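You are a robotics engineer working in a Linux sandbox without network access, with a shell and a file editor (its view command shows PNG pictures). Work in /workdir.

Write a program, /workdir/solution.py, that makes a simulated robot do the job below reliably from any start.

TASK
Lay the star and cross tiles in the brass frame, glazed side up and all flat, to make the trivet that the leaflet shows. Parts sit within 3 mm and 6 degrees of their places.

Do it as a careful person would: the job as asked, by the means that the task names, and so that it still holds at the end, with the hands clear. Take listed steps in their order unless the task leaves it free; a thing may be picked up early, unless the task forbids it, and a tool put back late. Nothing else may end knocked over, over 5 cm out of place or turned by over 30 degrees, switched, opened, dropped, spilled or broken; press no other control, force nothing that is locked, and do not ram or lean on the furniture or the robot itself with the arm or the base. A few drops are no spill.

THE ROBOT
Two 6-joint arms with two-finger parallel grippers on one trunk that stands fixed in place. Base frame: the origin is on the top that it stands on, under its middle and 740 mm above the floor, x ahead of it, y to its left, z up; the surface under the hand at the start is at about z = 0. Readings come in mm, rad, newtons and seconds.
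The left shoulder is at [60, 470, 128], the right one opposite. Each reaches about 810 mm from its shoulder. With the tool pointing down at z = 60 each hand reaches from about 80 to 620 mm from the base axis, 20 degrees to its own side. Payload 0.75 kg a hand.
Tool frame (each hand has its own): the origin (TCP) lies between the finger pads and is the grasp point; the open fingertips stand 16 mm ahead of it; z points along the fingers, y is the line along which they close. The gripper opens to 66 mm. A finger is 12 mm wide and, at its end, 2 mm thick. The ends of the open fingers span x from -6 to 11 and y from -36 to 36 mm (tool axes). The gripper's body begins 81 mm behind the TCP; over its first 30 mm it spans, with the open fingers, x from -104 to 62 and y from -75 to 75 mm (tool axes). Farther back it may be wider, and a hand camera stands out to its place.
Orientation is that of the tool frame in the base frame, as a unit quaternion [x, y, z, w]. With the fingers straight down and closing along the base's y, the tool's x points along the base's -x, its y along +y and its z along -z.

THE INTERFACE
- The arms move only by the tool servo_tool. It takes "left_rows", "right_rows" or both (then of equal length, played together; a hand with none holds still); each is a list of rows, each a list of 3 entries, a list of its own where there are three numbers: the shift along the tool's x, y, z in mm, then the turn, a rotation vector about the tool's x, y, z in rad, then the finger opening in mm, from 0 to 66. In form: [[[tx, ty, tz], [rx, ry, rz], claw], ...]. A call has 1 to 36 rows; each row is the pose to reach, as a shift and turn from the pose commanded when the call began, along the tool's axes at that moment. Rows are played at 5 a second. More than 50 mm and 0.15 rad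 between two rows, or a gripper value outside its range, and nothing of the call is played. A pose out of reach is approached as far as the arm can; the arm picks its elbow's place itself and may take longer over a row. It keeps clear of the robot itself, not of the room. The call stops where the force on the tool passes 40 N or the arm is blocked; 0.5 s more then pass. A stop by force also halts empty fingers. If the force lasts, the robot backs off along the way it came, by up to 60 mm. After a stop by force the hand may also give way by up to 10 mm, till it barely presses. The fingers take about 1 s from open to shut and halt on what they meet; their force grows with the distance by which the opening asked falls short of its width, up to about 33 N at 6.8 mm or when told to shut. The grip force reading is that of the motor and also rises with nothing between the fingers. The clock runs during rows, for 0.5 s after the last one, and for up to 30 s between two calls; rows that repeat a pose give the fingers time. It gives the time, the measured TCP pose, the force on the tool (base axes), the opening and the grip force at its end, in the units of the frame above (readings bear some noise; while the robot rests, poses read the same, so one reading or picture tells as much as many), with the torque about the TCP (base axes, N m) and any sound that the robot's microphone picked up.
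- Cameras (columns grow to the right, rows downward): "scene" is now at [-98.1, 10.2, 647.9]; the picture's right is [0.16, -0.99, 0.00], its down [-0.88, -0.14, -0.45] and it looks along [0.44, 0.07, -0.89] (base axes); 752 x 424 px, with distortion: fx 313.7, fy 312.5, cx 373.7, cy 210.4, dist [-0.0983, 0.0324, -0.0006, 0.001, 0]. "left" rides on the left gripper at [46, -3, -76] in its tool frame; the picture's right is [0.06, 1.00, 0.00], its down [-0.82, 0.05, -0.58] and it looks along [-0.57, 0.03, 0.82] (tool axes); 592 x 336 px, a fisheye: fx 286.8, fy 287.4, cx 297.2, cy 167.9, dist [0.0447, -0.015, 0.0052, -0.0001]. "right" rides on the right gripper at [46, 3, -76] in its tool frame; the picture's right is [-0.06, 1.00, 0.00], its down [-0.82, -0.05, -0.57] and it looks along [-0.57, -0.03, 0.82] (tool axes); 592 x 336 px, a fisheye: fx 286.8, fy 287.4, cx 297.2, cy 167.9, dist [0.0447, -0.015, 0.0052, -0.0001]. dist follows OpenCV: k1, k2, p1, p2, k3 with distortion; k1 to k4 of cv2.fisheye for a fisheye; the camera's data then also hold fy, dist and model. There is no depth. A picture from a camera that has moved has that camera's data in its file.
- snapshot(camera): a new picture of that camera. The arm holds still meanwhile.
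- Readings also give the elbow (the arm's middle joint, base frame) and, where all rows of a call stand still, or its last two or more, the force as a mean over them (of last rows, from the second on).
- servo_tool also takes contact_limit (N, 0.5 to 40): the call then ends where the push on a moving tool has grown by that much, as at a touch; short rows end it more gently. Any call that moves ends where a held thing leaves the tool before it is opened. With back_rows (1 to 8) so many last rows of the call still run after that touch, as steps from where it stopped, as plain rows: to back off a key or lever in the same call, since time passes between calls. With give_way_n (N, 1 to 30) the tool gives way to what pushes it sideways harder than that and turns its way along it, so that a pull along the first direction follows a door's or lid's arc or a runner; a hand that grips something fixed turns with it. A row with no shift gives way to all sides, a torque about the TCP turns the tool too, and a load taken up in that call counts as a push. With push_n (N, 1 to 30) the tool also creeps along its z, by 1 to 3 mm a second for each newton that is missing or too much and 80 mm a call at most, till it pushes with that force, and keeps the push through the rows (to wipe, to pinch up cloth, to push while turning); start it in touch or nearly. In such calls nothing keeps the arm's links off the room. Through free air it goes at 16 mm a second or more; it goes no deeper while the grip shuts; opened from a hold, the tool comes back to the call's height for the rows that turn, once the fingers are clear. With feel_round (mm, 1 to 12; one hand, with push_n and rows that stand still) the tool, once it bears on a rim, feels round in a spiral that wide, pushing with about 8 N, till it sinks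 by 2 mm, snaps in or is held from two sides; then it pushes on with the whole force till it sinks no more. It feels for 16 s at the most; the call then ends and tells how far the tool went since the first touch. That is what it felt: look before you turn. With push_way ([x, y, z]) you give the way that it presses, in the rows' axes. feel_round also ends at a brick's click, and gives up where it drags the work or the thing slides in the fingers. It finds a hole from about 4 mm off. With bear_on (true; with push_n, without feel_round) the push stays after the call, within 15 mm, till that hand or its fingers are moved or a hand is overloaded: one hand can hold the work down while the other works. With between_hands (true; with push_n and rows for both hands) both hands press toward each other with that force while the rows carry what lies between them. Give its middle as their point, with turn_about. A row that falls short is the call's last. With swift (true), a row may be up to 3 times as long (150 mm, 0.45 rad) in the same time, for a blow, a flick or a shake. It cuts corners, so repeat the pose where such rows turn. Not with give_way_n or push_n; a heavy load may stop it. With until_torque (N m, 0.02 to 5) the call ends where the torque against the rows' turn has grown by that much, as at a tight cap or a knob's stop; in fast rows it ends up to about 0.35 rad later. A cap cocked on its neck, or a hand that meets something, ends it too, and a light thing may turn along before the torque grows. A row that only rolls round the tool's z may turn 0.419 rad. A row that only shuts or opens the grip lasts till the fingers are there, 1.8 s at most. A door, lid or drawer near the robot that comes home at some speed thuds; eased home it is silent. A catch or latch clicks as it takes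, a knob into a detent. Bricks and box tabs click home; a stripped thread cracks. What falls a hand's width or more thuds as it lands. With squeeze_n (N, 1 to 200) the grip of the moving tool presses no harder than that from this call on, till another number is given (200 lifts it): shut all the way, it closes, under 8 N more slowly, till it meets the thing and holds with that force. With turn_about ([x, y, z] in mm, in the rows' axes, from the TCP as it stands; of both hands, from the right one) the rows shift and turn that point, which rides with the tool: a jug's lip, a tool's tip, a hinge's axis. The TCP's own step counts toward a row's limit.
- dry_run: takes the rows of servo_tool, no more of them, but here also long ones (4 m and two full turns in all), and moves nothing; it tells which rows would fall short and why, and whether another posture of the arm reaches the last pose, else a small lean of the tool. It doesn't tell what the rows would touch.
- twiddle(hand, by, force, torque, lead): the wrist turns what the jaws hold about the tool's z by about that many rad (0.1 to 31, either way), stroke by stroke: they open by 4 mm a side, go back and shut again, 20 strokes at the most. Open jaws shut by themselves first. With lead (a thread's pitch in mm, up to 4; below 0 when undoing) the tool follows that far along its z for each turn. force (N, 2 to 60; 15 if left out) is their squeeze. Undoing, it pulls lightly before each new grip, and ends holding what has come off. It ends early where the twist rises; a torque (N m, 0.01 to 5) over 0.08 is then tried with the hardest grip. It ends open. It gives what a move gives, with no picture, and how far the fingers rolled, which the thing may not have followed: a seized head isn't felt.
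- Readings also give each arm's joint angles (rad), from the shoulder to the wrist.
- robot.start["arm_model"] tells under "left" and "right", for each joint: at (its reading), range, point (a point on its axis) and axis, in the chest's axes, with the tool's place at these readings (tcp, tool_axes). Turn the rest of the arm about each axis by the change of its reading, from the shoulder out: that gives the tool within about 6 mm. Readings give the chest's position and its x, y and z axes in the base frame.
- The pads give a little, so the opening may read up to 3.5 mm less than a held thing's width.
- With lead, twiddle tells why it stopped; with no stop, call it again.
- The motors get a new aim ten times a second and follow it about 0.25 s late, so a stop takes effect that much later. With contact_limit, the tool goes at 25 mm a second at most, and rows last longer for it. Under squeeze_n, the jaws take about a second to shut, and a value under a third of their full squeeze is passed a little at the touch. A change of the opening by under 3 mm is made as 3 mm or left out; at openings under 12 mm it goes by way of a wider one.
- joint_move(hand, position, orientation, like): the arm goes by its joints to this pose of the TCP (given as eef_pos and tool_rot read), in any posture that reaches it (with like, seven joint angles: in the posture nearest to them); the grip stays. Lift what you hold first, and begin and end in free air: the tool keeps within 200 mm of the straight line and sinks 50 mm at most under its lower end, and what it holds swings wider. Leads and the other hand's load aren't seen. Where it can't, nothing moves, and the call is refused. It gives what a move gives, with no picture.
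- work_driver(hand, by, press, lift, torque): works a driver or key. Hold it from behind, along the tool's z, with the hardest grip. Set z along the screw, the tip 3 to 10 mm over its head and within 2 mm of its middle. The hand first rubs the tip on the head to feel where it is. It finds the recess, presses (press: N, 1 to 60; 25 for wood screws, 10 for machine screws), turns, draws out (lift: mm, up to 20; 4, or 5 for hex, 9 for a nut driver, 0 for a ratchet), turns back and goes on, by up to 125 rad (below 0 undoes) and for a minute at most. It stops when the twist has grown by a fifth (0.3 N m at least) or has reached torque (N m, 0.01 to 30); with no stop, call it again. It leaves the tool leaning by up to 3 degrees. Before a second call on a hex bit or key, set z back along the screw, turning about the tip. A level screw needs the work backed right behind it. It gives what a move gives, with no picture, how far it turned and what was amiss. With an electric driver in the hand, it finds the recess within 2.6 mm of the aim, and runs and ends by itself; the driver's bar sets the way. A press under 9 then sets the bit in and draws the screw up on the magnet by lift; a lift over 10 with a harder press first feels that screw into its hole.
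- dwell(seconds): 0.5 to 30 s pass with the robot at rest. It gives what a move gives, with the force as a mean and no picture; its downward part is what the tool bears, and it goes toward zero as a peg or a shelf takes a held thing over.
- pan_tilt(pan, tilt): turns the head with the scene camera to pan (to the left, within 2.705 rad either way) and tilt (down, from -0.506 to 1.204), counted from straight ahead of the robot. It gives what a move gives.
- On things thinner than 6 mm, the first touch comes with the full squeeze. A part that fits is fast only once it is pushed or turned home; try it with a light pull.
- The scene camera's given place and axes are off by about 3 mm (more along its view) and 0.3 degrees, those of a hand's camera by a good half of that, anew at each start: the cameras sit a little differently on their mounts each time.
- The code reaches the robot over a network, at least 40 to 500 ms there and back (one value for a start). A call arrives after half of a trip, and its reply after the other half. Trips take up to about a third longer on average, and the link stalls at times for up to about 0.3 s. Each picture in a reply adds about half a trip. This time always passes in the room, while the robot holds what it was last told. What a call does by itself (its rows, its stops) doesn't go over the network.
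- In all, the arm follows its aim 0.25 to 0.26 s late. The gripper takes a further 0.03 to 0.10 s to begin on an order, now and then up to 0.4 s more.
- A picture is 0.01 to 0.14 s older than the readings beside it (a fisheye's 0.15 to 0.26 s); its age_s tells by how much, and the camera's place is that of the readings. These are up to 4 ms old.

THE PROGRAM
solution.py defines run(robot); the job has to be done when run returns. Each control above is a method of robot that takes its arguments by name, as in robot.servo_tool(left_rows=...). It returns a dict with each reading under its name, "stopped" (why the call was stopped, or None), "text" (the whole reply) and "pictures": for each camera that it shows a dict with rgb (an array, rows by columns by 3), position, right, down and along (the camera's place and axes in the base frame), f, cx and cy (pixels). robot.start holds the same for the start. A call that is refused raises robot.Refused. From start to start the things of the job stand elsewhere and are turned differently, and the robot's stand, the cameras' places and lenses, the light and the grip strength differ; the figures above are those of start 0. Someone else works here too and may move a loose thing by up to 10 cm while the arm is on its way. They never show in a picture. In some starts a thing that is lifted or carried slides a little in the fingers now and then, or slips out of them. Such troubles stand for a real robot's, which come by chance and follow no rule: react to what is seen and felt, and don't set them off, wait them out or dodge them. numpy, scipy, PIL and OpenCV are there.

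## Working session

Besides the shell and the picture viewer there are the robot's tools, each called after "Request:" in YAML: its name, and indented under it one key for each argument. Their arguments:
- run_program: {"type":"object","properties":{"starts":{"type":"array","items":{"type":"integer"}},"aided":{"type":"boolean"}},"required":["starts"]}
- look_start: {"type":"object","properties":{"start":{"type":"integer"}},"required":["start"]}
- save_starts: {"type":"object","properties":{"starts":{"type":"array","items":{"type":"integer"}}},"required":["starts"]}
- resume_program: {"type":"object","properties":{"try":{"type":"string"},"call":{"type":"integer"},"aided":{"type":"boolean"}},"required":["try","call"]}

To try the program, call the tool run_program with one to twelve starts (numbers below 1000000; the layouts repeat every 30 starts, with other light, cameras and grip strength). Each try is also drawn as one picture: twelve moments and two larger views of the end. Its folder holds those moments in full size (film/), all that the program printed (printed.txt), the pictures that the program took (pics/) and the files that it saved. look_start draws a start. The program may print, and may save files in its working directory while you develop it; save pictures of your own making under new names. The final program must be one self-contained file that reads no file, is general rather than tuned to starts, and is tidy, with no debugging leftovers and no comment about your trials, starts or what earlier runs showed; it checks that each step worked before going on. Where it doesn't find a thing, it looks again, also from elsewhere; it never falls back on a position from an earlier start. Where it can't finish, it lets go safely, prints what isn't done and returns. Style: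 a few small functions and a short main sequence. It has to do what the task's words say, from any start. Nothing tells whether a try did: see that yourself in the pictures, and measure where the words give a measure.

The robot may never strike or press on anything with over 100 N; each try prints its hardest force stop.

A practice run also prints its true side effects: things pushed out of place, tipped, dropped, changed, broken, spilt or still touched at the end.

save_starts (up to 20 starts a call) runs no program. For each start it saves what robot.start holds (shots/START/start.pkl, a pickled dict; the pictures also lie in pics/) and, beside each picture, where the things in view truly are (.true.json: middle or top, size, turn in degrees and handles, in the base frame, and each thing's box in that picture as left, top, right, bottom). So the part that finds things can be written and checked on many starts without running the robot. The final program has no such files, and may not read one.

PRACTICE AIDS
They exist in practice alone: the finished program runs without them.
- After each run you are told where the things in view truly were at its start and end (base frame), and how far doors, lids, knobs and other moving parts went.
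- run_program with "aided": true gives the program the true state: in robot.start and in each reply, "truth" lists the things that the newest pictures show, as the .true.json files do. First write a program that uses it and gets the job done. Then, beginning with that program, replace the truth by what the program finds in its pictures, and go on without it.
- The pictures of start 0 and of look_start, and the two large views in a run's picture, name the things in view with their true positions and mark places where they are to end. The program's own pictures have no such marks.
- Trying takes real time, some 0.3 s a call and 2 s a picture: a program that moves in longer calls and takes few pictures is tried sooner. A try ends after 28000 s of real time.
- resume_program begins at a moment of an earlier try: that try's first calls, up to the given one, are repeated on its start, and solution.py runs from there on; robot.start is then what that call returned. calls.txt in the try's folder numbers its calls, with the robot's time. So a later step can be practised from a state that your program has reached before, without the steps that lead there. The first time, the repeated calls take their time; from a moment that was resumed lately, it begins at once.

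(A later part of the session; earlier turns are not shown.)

```bash
cd /workdir && cat src/g_job.py
```

```text
# ---------------------------------------------------------------- getting about and looking

SIDES = (0, 0), (110, 15), (-110, 15)           # how far round a thing each further look goes, and how it slants


class Target:
    """A goal for a hand that comes down on it, kept in sight of the hand's camera.

    The hand leans a little, unknown to its readings, so the goal seems to drift as it nears; that is allowed for."""

    def __init__(self, arm, sight, up):
        self.arm, self.sight, self.up = arm, sight, up
        self.goal, self.clear = sight(13)
        self.here, self.seen = tip(arm.tool), tip(self.goal)
        self.sunk, self.drift = 4.0, np.zeros(3)

    def renew(self, span):
        goal, self.clear = self.sight(span)
        here, seen = tip(self.arm.tool), tip(goal)
        sunk, drift = (self.here - here) @ self.up, np.cross(self.up, np.cross(seen - self.seen, self.up))
        if sunk > 5 and np.linalg.norm(drift) < 1 + 0.14 * sunk:
            self.sunk, self.drift = self.sunk + sunk, self.drift + drift
        self.here, self.seen = here, seen
        self.goal = pose(self.drift / self.sunk * ((here - seen) @ self.up)) @ goal

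    def miss(self):
        """How far the hand is beside the goal (mm, with its turn counted in), and how far above it."""
        off = tip(self.arm.tool) - tip(self.goal)
        return max(np.linalg.norm(np.cross(off, self.up)), angle(inv(self.goal) @ self.arm.tool) / 2), off @ self.up


class Eyes(Scene):
    """Brings the cameras where they are needed, and keeps the scene up to date."""

    def __init__(self, robot):
        super().__init__()
        self.robot, self.arms = robot, [Arm(robot, "left"), Arm(robot, "right")]
        self.places, self.bound_for = [], None
        self.hints, self.blanks = [], []        # spots where a tile should be, and those that had none
        self.unchecked = []                     # filled places that want a look

    def move(self, arm, tool):
        if tip(arm.tool)[2] < CRUISE - 15:
            arm.glide(cruising(backed(arm.tool, 15)))
        arm.regain_aim()
        for stop in self.route(arm, tool) if self.table else [tool]:
            arm.glide(stop)
            arm.regain_aim()

    def park(self, arms):
        for arm in arms:
            if distance(arm.tool, arm.home) > 30:
                self.move(arm, arm.home)

    def travel(self, arm, tool):
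        """Brings a hand to a pose over the work, with the other one out of the way."""
        self.bound_for = tool
        self.park(other for other in self.arms if other is not arm)
        self.move(arm, tool)

    def overview(self):
        for pan in (0.0, 0.2, -0.2):
            self.robot.pan_tilt(pan=pan, tilt=1.0)
            with contextlib.suppress(Setback):
                return Table(View(self.robot.snapshot(camera="scene")["pictures"]["scene"]))
        raise Setback("the frame and the leaflet aren't to be seen")

    def survey(self):
        """Looks at the table from the head, and forgets the tiles that aren't where they were."""
        self.park(self.arms)
        table = self.overview()
        frame = table.frame
        if self.frame is None:
            self.places = pattern(frame, table.leaflet)
        else:
            frame = frame @ turn(Z, 90 * round((heading(self.frame) - heading(frame)) / 90))
            if distance(frame, self.frame) > 5 or angle(inv(frame) @ self.frame) > 3:
                for arm in self.arms:
                    arm.frame = None
        self.hints += [piece.middle() for piece in self.loose if on_frame(frame, piece, -10)]
        self.loose = [piece for piece in self.loose if not on_frame(frame, piece, -10)
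                      and table.trace(piece) > 0.3 * self.table.trace(piece) - 5]
        self.table, self.frame = table, frame
        for piece in self.loose:
            table.explain(piece)

    def identify(self, spot, first_side):
        """The tile at a spot that isn't known yet, seen from more sides unless it clearly lies glaze up."""
        views, pieces, arms, piece, sure = [], [], self.arms, None, 0
        for around, slant in SIDES:
            arm, tool = self.viewpoint(arms, spot, 70, first_side + around, slant)
            if arm is not None:
                self.travel(arm, tool)
                views, arms = views + [arm.look()], [arm]
                pieces += candidates(views[-1], spot, known=self.loose + self.in_frame(self.frame_for(arm)))
                piece, sure = recognise(views, pieces) if pieces else (None, 0)
                if sure > 0.6 and (tilt(piece.pose) < 40 or len(views) > 1):
                    break
        return arms[0], piece if sure > 0.39 else None

    def missing(self):
        wanted = collections.Counter(place.kind for place in self.places if place not in self.laid)
        return wanted - collections.Counter(piece.kind for piece in self.loose + self.strays)

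    def search(self):
        """Looks from near by at the likeliest spot for a tile that is missing."""
        spot = self.hints.pop() if self.hints else self.table.next_spot(self.blanks)
        arm, piece = self.identify(spot, 55 * sum(np.linalg.norm(spot - blank) < 25 for blank in self.blanks))
        if piece is None:
            self.blanks.append(spot)
            return self.survey()
        self.table.explain(piece)
        if not (on_frame(self.frame, piece, 20) and self.adopt(arm, piece)):
            self.loose.append(piece)

    def adopt(self, arm, piece):
        """Tells whether a tile in the hand's sight is in the frame; it counts as laid if it is about where it belongs."""
        view = covered(arm.look(), piece.slices())
        self.see_frame(arm, view, 13, self.unchecked)
        if not on_frame(arm.frame, piece, 0):
            return False
        piece = piece.moved(inv(arm.frame))
        place = next((place for place in self.places if place.kind is piece.kind and place not in self.laid
                      and distance(place.pose, piece.pose) < 12 and tilt(piece.pose) < 40), None)
        if place is None:
            self.strays.append(piece)
        else:
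            self.laid[place] = piece
            self.see_laid(arm, arm.look(), place)
        return True

    def see_frame(self, arm, view, span, doubtful=()):
        """Measures the frame, also by the tiles in it that aren't in doubt."""
        frame = self.frame_for(arm)
        hiding = [piece.moved(frame) for piece in self.strays] + ([arm.held.moved(arm.tool)] if arm.held else [])
        view = covered(view, [cut for piece in hiding for cut in piece.slices()])
        shape = trivet(view, frame, self.laid.values(), [self.laid[place] for place in self.laid if place not in doubtful])
        arm.frame, sure = relocate(view, shape, frame, span)
        if sure < (0.6 if span > 5 else 0.4):
            arm.frame, sure = relocate(view, shape, frame, 42)
        if sure < 0.4:
            arm.frame = None
            raise Setback("the frame isn't where it was")

    def see_piece(self, arm, piece, span):
        T, sure = relocate(arm.look(), piece.kind, piece.pose, span)
        if sure < 0.37:
            self.loose.remove(piece)
            self.hints.append(piece.middle())
            raise Setback(f"the {piece.kind.name} tile isn't where it was")
        piece.pose = T

    def see_held(self, arm, view):
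        """Measures the tile in the fingers, and tells whether it is there."""
        held = arm.held
        T, sure = relocate(view, held.kind, arm.tool @ held.pose, 3, (2, 2, 2, 0.05, 0.05, 0.05))
        for piece in candidates(view, apply(arm.tool, held.middle()), [held.kind], 16) if sure < 0.5 else ():
            other, surer = relocate(view, held.kind, min(alike(piece), key=lambda at: angle(inv(at) @ T)), 0)
            if surer > sure:
                T, sure = other, surer
        if sure > 0.33:
            held.pose = inv(arm.tool) @ T
        return sure > 0.33

    def see_laid(self, arm, view, place):
        """Measures a laid tile, as lying flat unless the picture says otherwise, and tells whether it is there."""
        piece = self.laid[place]
        level = shift(*piece.pose[:2, 3], THICK / 2) @ turn(Z, heading(piece.pose))
        T, sure = relocate(view, piece.kind.face, arm.frame @ level, 7.5, (4, 4, 0.3, 0.003, 0.003, 0.1))
        other, surer = relocate(view, piece.kind.face, arm.frame @ piece.pose, 5)
        T, other = inv(arm.frame) @ T, inv(arm.frame) @ other
        if other[2, 3] > THICK / 2 and surer > sure + (0.15 if tilt(other) < 8 else 0.03):
            T, sure = other, surer
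        if sure > 0.5:
            piece.pose = T
        return sure > 0.5

    def inspect(self, arm, span):
        """Measures the unchecked tiles that the hand's camera sees well."""
        view = arm.look()
        self.see_frame(arm, view, span, self.unchecked)
        for place in list(self.unchecked):
            face, T = place.kind.face, arm.frame @ place.pose
            clear = len(Outline(view, face, T).edges) > 0.6 * len(face.edges) and distance(view.place, T) < 190
            if clear and self.see_laid(arm, view, place):
                self.unchecked.remove(place)

    def look_at_frame(self, arms, point, height, *side):
        arm, tool = self.viewpoint(arms, apply(self.frame, point), height, *side)
        if arm is not None:
            self.travel(arm, tool)
            self.inspect(arm, 13)

    def check(self, place):
        """Looks for a laid tile from several sides, and counts it as missing if it isn't there."""
        for side in SIDES:
            self.look_at_frame(self.arms, self.laid[place].middle(), 60, *side)
            if place not in self.unchecked:
                return
        self.unchecked.remove(place)
        self.hints.append(apply(self.frame, self.laid.pop(place).middle()))


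# ---------------------------------------------------------------- handling tiles

class Job(Eyes):
    def __init__(self, robot):
        super().__init__(robot)
        self.nudges, self.upset = collections.Counter(), True

    def lower(self, arm, sight, leeway, up=Z):
        """Comes straight down on a goal from a height that is clear, and again from above while the hand is off.

        sight(span) looks, and gives the goal and that height."""
        target = Target(arm, sight, up)
        for attempt in range(7):
            for extra in (14, 0):
                arm.glide(pose((target.clear + extra) * up) @ target.goal)
                target.renew(5)
            beside, over = target.miss()
            if beside < leeway + attempt / 6:
                arm.glide(pose(-over * up) @ arm.tool)
                target.renew(3)
                beside, over = target.miss()
                if beside < leeway + 0.4 + attempt / 6 and abs(over) < 1.3 + attempt / 6:
                    return
        raise Setback("the hand doesn't come to rest where it should")

    def take(self, grip):
        arm, piece = grip.arm, grip.piece

        def sight(span):
            self.see_piece(arm, piece, span)
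            goal = piece.pose @ grip.tool
            top = apply(piece.pose, piece.kind.corners)[:, 2].max()
            return goal, top + 6 - tip(goal)[2]

        self.travel(arm, cruising(backed(piece.pose @ grip.tool, 25)))
        arm.grip(grip.opening)
        closing = (piece.pose @ grip.tool)[:3, 1]
        self.lower(arm, sight, 2, unit(Z - closing[2] * closing) if abs(closing[2]) > 0.1 else Z)
        self.loose.remove(piece)
        self.hints.append(piece.middle())
        arm.grip(0)
        if not (grip.width - 4 if grip.cost < DETOUR else 4) < arm.gap < grip.width + 2.5:
            arm.grip(grip.opening)
            raise Setback(f"the fingers didn't close on the {piece.kind.name} tile as they should")
        arm.held, self.hints = piece.moved(inv(arm.tool)), []
        arm.glide(cruising(arm.tool))
        if not self.see_held(arm, arm.look()):
            raise Setback(f"the {piece.kind.name} tile didn't come up well")

    def release_height(self, arm, seated, opening):
        """How far over its seat a tile is when the fingers are as low as they can go with room to open."""
        points = np.vstack([finger_points(gap) for gap in np.linspace(arm.gap, opening, 3)])
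        return next((height for height in np.arange(0.5, 12, 0.5)
                     if self.finger_room(apply(above(seated, height), points), arm.frame) > 1), None)

    def lay(self, grip, place):
        arm, seat = grip.arm, self.aim_for(place) @ self.placing(grip, place)[1]
        openings = [arm.gap + 5] + [grip.opening] * (place.kind.folds == 1)     # the first guides the tile's fall

        def sight(span):
            view = arm.look()
            if not self.see_held(arm, view):
                raise Setback(f"the {place.kind.name} tile has slipped")
            self.see_frame(arm, view, span)
            seated = arm.frame @ seat @ inv(arm.held.pose)
            height = self.release_height(arm, seated, openings[-1])
            if height is None or not arm.reaches(seated):
                raise Setback(f"there is no room to lay the {place.kind.name} tile")
            return seated @ pose(height * arm.held.pose[:3, 2]), max(11, THICK + 3 - height)

        self.travel(arm, cruising(arm.frame @ seat @ inv(arm.held.pose)))
        self.unchecked = list(self.laid) if place is self.places[-1] else self.neighbours(place)
        self.lower(arm, sight, 1.1)
        arm.held, self.laid[place], self.nudges[place] = None, Piece(place.kind, seat), 0
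        self.unchecked.append(place)
        for opening in openings:
            arm.grip(opening)
        arm.glide(above(arm.tool, 35))
        arm.grip(OPEN)
        self.inspect(arm, 5)

    def set_down(self, arm, tool):
        """Rests the held tile on the table, lets go, and pushes it over if it stands between the fingers."""
        self.travel(arm, cruising(above(tool, 50)))
        self.see_held(arm, arm.look())
        tool = above(tool, -apply(tool @ arm.held.pose, arm.held.kind.corners)[:, 2].min())
        arm.glide(above(tool, 8))
        arm.touch_down()
        piece, upright = arm.held.moved(arm.tool), abs(arm.held.pose[1, 2]) > 0.7
        arm.held = None
        self.hints.append(piece.middle() * (1, 1, 0) + 10 * Z)
        arm.grip(OPEN if upright else min(OPEN, arm.gap + 16))
        if upright:
            self.topple(arm, piece)
        arm.glide(backed(arm.tool, 25))
        arm.grip(OPEN)

    def topple(self, arm, piece):
        """Pushes a standing tile over onto its back, with a finger that rises as the glazed face does."""
        for ahead in (14, 3):
            T, sure = relocate(arm.look(), piece.kind, piece.pose, 5)
            piece.pose = T if sure > 0.37 else piece.pose
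            front, heights = unit(piece.pose[:3, 2] * (1, 1, 0)), apply(piece.pose, piece.kind.corners)[:, 2]
            best = np.r_[piece.middle()[:2], heights.min() + max(15, 0.52 * np.ptp(heights))]
            spot = min(apply(piece.pose, piece.kind.pushable), key=lambda point: np.linalg.norm((point - best) * (1, 1, 10)))
            start = pose(spot + (ahead - OPEN / 2) * front - tip(arm.tool)) @ arm.tool
            arm.glide(start)
        for on in (16, 30):
            arm.glide(pose(6 * Z - on * front) @ start)
        self.hints[-1] -= 15 * front

    def put_aside(self, grips, placers=()):
        """Takes a tile to bare cloth by the best of these grips, and tells whether there was a way."""
        grips = sorted(grips, key=lambda grip: grip.cost + stance(in_hand(grip))[0])[:3]
        ways = [(*self.free_spot(grip.arm, in_hand(grip), grip.piece.middle(), self.table, placers), grip) for grip in grips]
        cost, tool, grip = min([(np.inf, None, None)] + ways, key=first)
        if cost < np.inf:
            self.take(grip)
            self.set_down(grip.arm, tool)
        return cost < np.inf

    def rehandle(self, piece, place=None):
        """Sets a tile down anew, to get it glaze up or into reach; where it is hemmed in, a neighbour instead."""
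        self.survey()
        if piece not in self.loose:
            return
        placers = self.placers(self.arms, piece, place) if place else ()
        near = sorted((other for other in self.loose if distance(other.pose, piece.pose) < 100),
                      key=lambda other: distance(other.pose, piece.pose))
        if not any(self.put_aside(self.grips(self.arms, other), placers if other is piece else ()) for other in near):
            self.loose.remove(piece)
            self.hints.append(piece.middle())
            raise Setback(f"there is no way to take the {piece.kind.name} tile")

    def pick_off(self):
        """Takes a stray tile off the frame; where it is hemmed in, its nearest neighbour goes first."""
        self.survey()
        stray, self.unchecked = self.strays[-1], list(self.laid)
        for arm in sorted(self.arms, key=lambda arm: np.linalg.norm(apply(self.frame, stray.middle()) - arm.shoulder)):
            self.look_at_frame([arm], stray.middle(), 70)
            piece = self.strays.pop().moved(self.frame_for(arm))
            self.loose.append(piece)
            if self.put_aside(self.grips([arm], piece)):
                self.unchecked = list(self.laid)
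                return
            self.loose.remove(piece)
            self.strays.append(stray)
        self.strays.insert(0, self.strays.pop())
        if len(self.strays) == 1 and self.laid:
            self.strays.append(self.laid.pop(min(self.laid, key=lambda place: distance(place.pose, stray.pose))))
        raise Setback(f"there is no way to take the {stray.kind.name} tile")

    def nudge(self, place):
        """Slides a laid tile home with the shut fingertips resting on its face, behind its middle."""
        piece = self.laid[place]
        arm, tool = self.viewpoint(self.arms, apply(self.frame, piece.middle()), 60)
        if arm is None:
            raise Setback("the frame is out of reach")

        def way():
            return (place.pose[:3, 3] - piece.pose[:3, 3]) * (1, 1, 0)

        def sight(span):
            view = arm.look()
            self.see_frame(arm, view, span, [place])
            self.see_laid(arm, view, place)
            return pose(apply(arm.frame @ piece.pose, spot) + 2 * Z - tip(tool)) @ tool, 11

        spot = min(piece.kind.pushable, key=lambda spot: np.linalg.norm(spot + 7 * unit(way()) @ piece.pose[:3, :3]))
        self.travel(arm, tool)
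        sight(13)
        if place not in self.astray():
            return
        arm.grip(0)
        self.unchecked = self.neighbours(place) + [place]
        self.lower(arm, sight, 2)
        arm.push(-4 * Z)
        for _ in range(12):
            slipped = np.linalg.norm((tip(sight(3)[0]) - tip(arm.tool))[:2]) > 5
            if slipped or np.linalg.norm(way()) < 1.2 and tilt(piece.pose) < 4:
                break
            arm.push(2 * arm.frame[:3, :3] @ unit(way()))
        arm.glide(above(arm.tool, 35))
        arm.grip(OPEN)
        self.inspect(arm, 5)

    def astray(self):
        """The filled places whose tiles don't lie flat and well within the tolerance."""
        return [place for place in self.laid
                if np.linalg.norm(self.offset(place)[:3, 3]) > 2.4 or angle(self.offset(place)) > 3.9]

    def mend(self, place):
        """Slides a tile home; one that lies far off or won't go counts as a stray, if the fingers can get at it."""
        self.nudges[place] += 1
        off, piece = self.offset(place), self.laid.pop(place)
        hopeless = self.nudges[place] > 3 or np.linalg.norm(off[:2, 3]) > 8 or abs(heading(off)) > 12
        if hopeless and any(any(self.grips([arm], piece.moved(self.frame_for(arm)))) for arm in self.arms):
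            self.strays.append(piece)
        else:
            self.laid[place] = piece
            self.nudge(place)

    def lay_next(self):
        empty = [place for place in self.places if place not in self.laid]
        place, piece, grip = self.choose(self.arms, [place for place in empty if place.kind is empty[0].kind])
        if grip is None:
            self.rehandle(piece, place)
        elif grip.arm.frame is None:
            self.look_at_frame([grip.arm], 0 * Z, 110)
        else:
            self.take(grip)
            self.lay(grip, place)

    def free_hands(self):
        """Sets down what a hand still holds, or notes where it was lost."""
        for arm in self.arms:
            if arm.held:
                arm.grip(0)
                if arm.gap < 4:
                    self.hints.append(tip(arm.tool) * (1, 1, 0) + 13 * Z)
                    arm.held, self.unchecked = None, list(self.laid)
                else:
                    self.move(arm, cruising(arm.tool))
                    tool = self.free_spot(arm, arm.held, tip(arm.tool), self.overview())[1]
                    if tool is None:
                        raise Setback("there is no room to set a tile down")
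                    self.set_down(arm, tool)
            self.move(arm, cruising(arm.tool))
            arm.grip(OPEN)

    def step(self):
        """Does what is most pressing, and tells whether there was anything."""
        askew = [piece for piece in self.loose if tilt(piece.pose) > 50]
        if self.upset:
            self.free_hands()
            self.survey()
            self.upset = False
        elif self.missing():
            self.search()
        elif self.strays:
            self.pick_off()
        elif self.unchecked:
            self.check(self.unchecked[0])
        elif self.astray():
            self.mend(self.astray()[0])
        elif len(self.laid) == len(self.places):
            return False
        elif askew:
            self.rehandle(askew[0])
        else:
            self.lay_next()
        return True

    def note_setback(self):
        self.failures += [] if self.bound_for is None else [self.bound_for]
        self.bound_for, self.upset = None, True
        for arm in self.arms:
            arm.frame = None

    def undone(self):
        left = [f"one {place.kind.name} tile isn't laid" for place in self.places if place not in self.laid]
        left += [f"one {place.kind.name} tile doesn't sit well" for place in self.astray()]
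        left += [f"one {place.kind.name} tile isn't checked" for place in self.unchecked]
        return left if self.places else ["the frame wasn't found"]


def run(robot):
    job = Job(robot)
    for _ in range(140):
        try:
            if not job.step():
                break
        except (Setback, robot.Refused) as setback:
            print("Taking a new look:", setback)
            job.note_setback()
    try:
        job.free_hands()
        job.park(job.arms)
    except (Setback, robot.Refused) as setback:
        print("The hands may not be clear:", setback)
    print("Not done: " + "; ".join(job.undone()) if job.undone() else "The trivet is laid.")
```

```bash
cd /workdir && cat src/a_geom.py src/e_arm.py src/d_table.py
```

```text
import collections
import contextlib
import copy
import functools
import itertools

import cv2
import numpy as np
from scipy.spatial.transform import Rotation
from scipy.stats import siegelslopes

X, Y, Z = np.eye(3)


class Setback(Exception):
    """A step didn't work, so things may not be where they were."""


# ---------------------------------------------------------------- poses (4 x 4, mm)

def unit(v):
    return v / (np.linalg.norm(v, axis=-1, keepdims=True) + 1e-9)


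def pose(position=(0, 0, 0), rotation=None):
    T = np.eye(4)
    T[:3, 3] = position
    if rotation is not None:
        T[:3, :3] = rotation
    return T


def shift(x=0.0, y=0.0, z=0.0):
    return pose((x, y, z))


def turn(axis, degrees):
    c, s = np.cos(np.radians(degrees)), np.sin(np.radians(degrees))
    x, y, z = axis
    skew = np.array([[0, -z, y], [z, 0, -x], [-y, x, 0]])
    return pose(rotation=c * np.eye(3) + s * skew + (1 - c) * np.outer(axis, axis))


def inv(T):
    return pose(-T[:3, :3].T @ T[:3, 3], T[:3, :3].T)


def apply(T, points):
    return points @ T[:3, :3].T + T[:3, 3]


def rotvec(T):
    return cv2.Rodrigues(np.ascontiguousarray(T[:3, :3]))[0].ravel()


def twist(step):
    """The pose for a shift and a rotation vector."""
    return pose(step[:3], cv2.Rodrigues(np.array(step[3:], float))[0])


def untwist(T):
    return np.r_[T[:3, 3], rotvec(T)]


def angle(T):
    return np.degrees(np.arccos(np.clip((np.trace(T[:3, :3]) - 1) / 2, -1, 1)))


def distance(A, B):
    return np.linalg.norm(A[:3, 3] - B[:3, 3])


def tilt(T):
    return np.degrees(np.arccos(np.clip(T[2, 2], -1, 1)))


def heading(T):
    return np.degrees(np.arctan2(T[1, 0] - T[0, 1], T[0, 0] + T[1, 1]))


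def above(T, height):
    return shift(z=height) @ T


def wrap(degrees, period=360):
    return (degrees + period / 2) % period - period / 2


# ---------------------------------------------------------------- the arms

DOWN = pose(rotation=np.diag([-1.0, 1.0, -1.0]))
OPEN = 66.0
UPPER, FORE, HAND = np.array([60.0, 0, 300]), 300.0, 199.75
RANGES = np.array([(-2.95, 2.95), (-1.7, 1.18), (0.42, 3.03), (-2.95, 2.95), (0.2, 2.16), (-3.0, 3.0)]).T
SPARE = np.array([0.1, 0.06, 0.27, 0.1, 0.12, 0.12])       # of the ranges, kept for corrections


def tip(tool):
    return apply(tool, TIP)


class Arm:
    """One arm with the camera on its hand. Poses are those of its readings."""

    def __init__(self, robot, name):
        self.robot, self.name, self.opening = robot, name, OPEN
        self.shoulder = np.array([60, 470 if name == "left" else -470, 127.9])
        self.home = shift(300, self.shoulder[1], 290) @ DOWN
        self.read(robot.start)
        self.aim, self.way, self.sure = self.tool, np.ones(6), False
        self.frame = None                       # the frame's pose as this arm last saw it
        self.held = None                        # the tile in the fingers, in the tool frame
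        view = View(robot.start["pictures"][name])
        view.place = inv(self.tool) @ view.place
        fingers = fit(view, Fingers(self.gap), np.eye(4), (16, 12, 8, 5, 3, 2, 2),
                      slack=(2, 2, 2, 0.002, 0.002, 0.002))
        self.mount = inv(fingers) @ view.place

    def read(self, reply):
        self.tool = pose(reply[self.name + "_eef_pos"], Rotation.from_quat(reply[self.name + "_tool_rot"]).as_matrix())
        self.gap, self.joints = reply[self.name + "_finger_gap"], list(reply[self.name + "_joint angles"])
        self.lift = reply[self.name + "_ft_force"][2]

    def look(self):
        view = View(self.robot.snapshot(camera=self.name)["pictures"][self.name], self.tool @ self.mount)
        return covered(view, [apply(self.tool, hull) for hull in Fingers(self.gap).hulls])

    def elbow(self, angles):
        return pose(self.shoulder) @ turn(Z, np.degrees(angles[0])) @ turn(Y, np.degrees(angles[1])) @ pose(UPPER)

    def forward(self, angles):
        elbow, roll, pitch, spin = np.degrees(angles[2:])
        return (self.elbow(angles) @ turn(Y, elbow) @ shift(z=FORE)
                @ turn(Z, roll) @ turn(Y, pitch) @ turn(Z, spin) @ shift(z=HAND))

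    def angles(self, T):
        wrist = apply(T, -HAND * Z) - self.shoulder
        upper, span = np.linalg.norm(UPPER), np.linalg.norm(wrist)
        crank = np.arctan2(UPPER[0], UPPER[2])
        raised = np.arccos(np.clip((upper ** 2 + span ** 2 - FORE ** 2) / (2 * upper * span), -1, 1))
        bent = np.arccos(np.clip((span ** 2 - upper ** 2 - FORE ** 2) / (2 * upper * FORE), -1, 1))
        waist, shoulder = np.arctan2(wrist[1], wrist[0]), np.arccos(wrist[2] / span) - raised - crank
        M = inv(turn(Z, np.degrees(waist)) @ turn(Y, np.degrees(shoulder + bent + crank))) @ T
        return np.array([waist, shoulder, bent + crank, np.arctan2(M[1, 2], M[0, 2]),
                         np.arccos(np.clip(M[2, 2], -1, 1)), np.arctan2(M[2, 1], -M[2, 0])])

    def reaches(self, T, spare=0):
        angles = self.angles(T)
        return bool(np.all((RANGES[0] + spare < angles) & (angles < RANGES[1] - spare)))

    def lead(self, T, way):
        """How far the joints' aims must be ahead to make up for weight and friction, as each falls or rises."""
        out = np.linalg.norm((apply(T, -HAND * Z) - self.shoulder)[:2])
        return np.where(way < 0, (-2, -0.07 * out, -17, -3, -4, -2), (1.5, -0.011 * out, -1, 3, 4, 2)) / 1000

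    def line(self, start, end, count):
        """Poses on the straight way between two, with a soft start and stop."""
        first, last = self.angles(start), self.angles(end)
        shares = (1 - np.cos(np.linspace(0, np.pi, count + 1))) / 2
        return [pose(start[:3, 3] + share * (end[:3, 3] - start[:3, 3]), self.forward(first + share * (last - first))[:3, :3])
                for share in shares]

    def play(self, aims):
        for first in range(0, len(aims), 36):
            steps = [untwist(inv(self.aim) @ aim) for aim in aims[first:first + 36]]
            rows = [[step[:3].tolist(), step[3:].tolist(), float(self.opening)] for step in steps]
            reply = self.robot.servo_tool(**{self.name + "_rows": rows})
            self.read(reply)
            self.aim = aims[first + len(rows) - 1]
            trouble = reply["stopped"] or next((key for key in reply if "out of reach" in key), None)
            if trouble:
                self.lose_aim(trouble)

    def lose_aim(self, trouble):
        self.aim, self.sure = self.tool, False
        raise Setback(f"the {self.name} arm didn't get there: {trouble}")

    def glide(self, T):
        """Goes straight to T. Over a short way, a joint that keeps its direction keeps the lead that it has."""
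        start, far = self.angles(self.tool), distance(self.tool, T)
        change, present = self.angles(T) - start, self.angles(self.aim) - start
        way = np.where(np.abs(change) > 0.0015, np.sign(change), self.way)
        extra = np.where((way == self.way) & (far < 30), present - self.lead(self.tool, way), 0)
        count = int(max(3 + 1.1 * np.sqrt(far), 13 * np.abs(change[3:]).max(), angle(inv(self.tool) @ T) / 4.6))
        aims = [self.forward(np.clip(self.angles(at) + self.lead(at, way) + extra, *RANGES))
                for at in self.line(self.tool, T, count)]
        self.way = way
        self.play(evened([self.aim] + aims + aims[-1:]))
        if self.sure and (distance(self.tool, T) > 22 or angle(inv(self.tool) @ T) > 6):
            self.lose_aim("it came to rest far off")

    def push(self, by):
        """Moves the aim on slowly, whatever holds the hand back."""
        count = 2 + int(np.linalg.norm(by) / 3)
        self.play([pose(by * min(1, (k + 1) / count)) @ self.aim for k in range(count + 1)])

    def touch_down(self):
        """Sinks in small steps till what the hand holds bears on something."""
        free = self.lift
        for _ in range(6):
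            self.push(-3 * Z)
            if self.lift > free + 6:
                return

    def grip(self, opening):
        rows = 2 + int(abs(opening - self.gap) / 12)
        self.opening = opening
        self.play([self.aim] * rows)

    def regain_aim(self):
        """After a stop the robot's aim isn't known; a move by the joints sets it, where there is room for one."""
        here, quaternion = self.tool, Rotation.from_matrix(self.tool[:3, :3]).as_quat().tolist()
        if not self.sure:
            with contextlib.suppress(self.robot.Refused):
                self.read(self.robot.joint_move(hand=self.name, position=here[:3, 3].tolist(), orientation=quaternion,
                                                like=self.joints))
                self.aim, self.sure = here, True


def evened(poses):
    """The poses after the first, with more between those that are too far apart for one row."""
    rows = []
    for start, end in zip(poses, poses[1:]):
        step = untwist(inv(start) @ end)
        count = 1 + int(max(np.linalg.norm(step[:3]) / 45, np.linalg.norm(step[3:]) / 0.14))
        rows += [start @ twist(step * (k + 1) / count) for k in range(count)]
    return rows


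# ---------------------------------------------------------------- the table from the head

CELL = 2.0                      # mm of the table for each pixel of its map
GRID = np.dstack(np.meshgrid(np.arange(-20, 780, CELL), np.arange(-620, 620, CELL), indexing="ij"))
FEET = (0, 0, 70), (60, 470, 120), (60, -470, 120)      # what the robot stands on or hides: x, y, radius


def disc(radius):
    return cv2.getStructuringElement(cv2.MORPH_ELLIPSE, (2 * round(radius / CELL) + 1,) * 2)


def largest(mask):
    _, labels, stats, _ = cv2.connectedComponentsWithStats(mask)
    return labels == 1 + stats[1:, cv2.CC_STAT_AREA].argmax()


def solid(mask, radius):
    """The parts of a mask in which a disc has room."""
    mask = cv2.morphologyEx(mask.astype(np.uint8), cv2.MORPH_OPEN, disc(radius))
    if not mask.any():
        raise Setback("the table and the leaflet aren't to be seen")
    return mask


def cells(points):
    return np.clip(np.round((points[..., :2] - GRID[0, 0]) / CELL), 0, np.array(GRID.shape[:2]) - 1).astype(np.int32)


def region(points, margin=0):
    """The part of the map that these points span, with a margin round it or, below 0, within it."""
    inside = cv2.fillConvexPoly(np.zeros(GRID.shape[:2], np.uint8), cv2.convexHull(cells(points)[:, ::-1]), 1)
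    return (cv2.dilate if margin > 0 else cv2.erode)(inside, disc(abs(margin))) > 0


def shadow(view, corners):
    """The part of the map that a thing with these corners hides."""
    eye = view.place[:3, 3]
    return region(eye + (corners - eye) * eye[2] / (eye[2] - corners[:, 2:]), 8)


def plan_view(view, height):
    pixels = view.project(np.dstack([GRID, np.full(GRID.shape[:2], height)]))
    return view.colours(pixels), view.sees(pixels)


def find_frame(view):
    """The pose of the square ring of brass."""
    rgb, seen = plan_view(view, 18)
    brass = np.clip((rgb[..., :2].min(2) - rgb[..., 2]) / (rgb[..., 1] + 20), 0, 0.5) * seen
    ticks, best = np.arange(-130, 131, CELL), (-np.inf, None)
    for yaw in range(-45, 45, 2):
        out = np.abs(np.dstack(np.meshgrid(ticks, ticks, indexing="ij")) @ turn(Z, yaw)[:2, :2]).max(2)
        ring, beside = np.abs(out - 73) < 5, np.abs(np.abs(out - 73) - 14) < 3
        scores = cv2.filter2D(brass, -1, ring / ring.sum() - beside / beside.sum())
        if scores.max() > best[0]:
            best = scores.max(), shift(*GRID.reshape(-1, 2)[scores.argmax()], FLOOR) @ turn(Z, yaw)
    if best[0] < 0.1:
        raise Setback("the frame isn't to be seen")
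    return best[1]


def find_leaflet(grey, frame):
    """The middle of the sheet's foot, with x pointing into the easel, which faces the frame."""
    points, columns = GRID[grey], np.flatnonzero(grey.any(0))
    edge = GRID[grey.argmax(0)[columns], columns]
    edge = edge[edge[:, 0] < np.percentile(edge[:, 0], 25) + 50]
    slope, offset = siegelslopes(edge[:, 0], edge[:, 1])
    near = shift(x=offset) @ turn(Z, -np.degrees(np.arctan(slope)))
    points = apply(inv(near), np.c_[points, np.zeros(len(points))])
    near = near @ shift(y=points[points[:, 0] < 60, 1].mean())
    return near if frame[0, 3] < offset else near @ shift(x=EASEL[:, 0].max()) @ turn(Z, 180)


def oddness(rgb):
    """How little each place looks like anything that goes on in a line from it, as cloths and rims do."""
    rgb = cv2.GaussianBlur(np.sqrt(rgb + 10), (0, 0), 1)
    size, least = rgb.shape[1::-1], np.full(rgb.shape[:2], np.inf, np.float32)
    for way in np.radians(np.arange(0, 360, 3)):
        total = np.zeros_like(least)
        for far in np.arange(16, 100, 12) / CELL:
            moved = cv2.warpAffine(rgb, np.array([[1, 0, far * np.cos(way)], [0, 1, far * np.sin(way)]]), size,
                                   borderMode=cv2.BORDER_REPLICATE)
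            total += np.minimum(cv2.transform(cv2.absdiff(moved, rgb), np.ones((1, 3))), 6)
        least = np.minimum(least, total / 7)
    return least


class Table:
    """What the head sees: the frame, the leaflet, the spots that may be tiles, and the bare cloth."""

    def __init__(self, view):
        rgb, seen = plan_view(view, 0)
        smooth = cv2.GaussianBlur(rgb, (0, 0), 1.5) + 10
        green = largest(solid(seen & (smooth[..., 1] > 1.14 * smooth[..., 0]), 4))
        red, lit, blue = np.moveaxis(smooth / np.median(smooth[green], 0), 2, 0)
        cloth = GRID[solid(seen & (np.abs(red / lit - 1) < 0.12), 25) > 0]
        grey = largest(solid(region(cloth) & (red > 1.15 * lit) & (blue > 0.77 * red) & (blue > 0.45), 4))
        self.frame = find_frame(view)
        self.leaflet = find_leaflet(region(GRID[grey]), self.frame)
        easel, rim = apply(self.leaflet, EASEL), apply(self.frame, BRIM)
        room, hidden = region(cloth, -12), shadow(view, easel)
        feet = np.min([np.linalg.norm(GRID - (x, y), axis=2) - radius for x, y, radius in FEET], 0)
        odd = oddness(plan_view(view, 13)[0]) * (room & ~hidden & (feet > 0))
        plain = (np.abs(red / lit - 1) < 0.15) & (odd < 1.5)
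        self.bare = cv2.distanceTransform((room & plain & ~hidden & (feet > 55)).astype(np.uint8), cv2.DIST_L2, 5) * CELL
        self.taken = ~(room & (plain | hidden | shadow(view, rim))) | region(easel, 10)    # where the frame can't slide
        self.shown = np.clip(odd - 1.2, 0, 1.5)
        self.odd = self.shown.copy()            # what no known thing accounts for
        self.odd[hidden & ~self.taken] = 0.1
        self.odd[region(rim, 8)] = 0.2

    def room_at(self, points):
        """How far the bare cloth reaches round these points."""
        return self.bare[tuple(cells(points).T)]

    def trace(self, piece):
        """How much shows where a tile should be."""
        return self.shown[region(piece.slices()[0], 8)].sum()

    def explain(self, piece):
        """Takes a known tile off the map of odd places, where it may show a little off."""
        self.odd[region(piece.slices()[0], 8)] = 0
        self.odd[region(piece.slices()[0], 18)] *= 0.5

    def next_spot(self, blanks):
        """The oddest spot, where each look in vain counts against those round it."""
        blobs = cv2.GaussianBlur(self.odd, (0, 0), 9 / CELL) + cv2.GaussianBlur(self.odd, (0, 0), 18 / CELL)
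        for blank in blanks:
            blobs *= 1 - 0.65 * np.exp(-(np.linalg.norm(GRID - blank[:2], axis=2) / 32) ** 4)
        return np.r_[GRID.reshape(-1, 2)[blobs.argmax()], 13]
```

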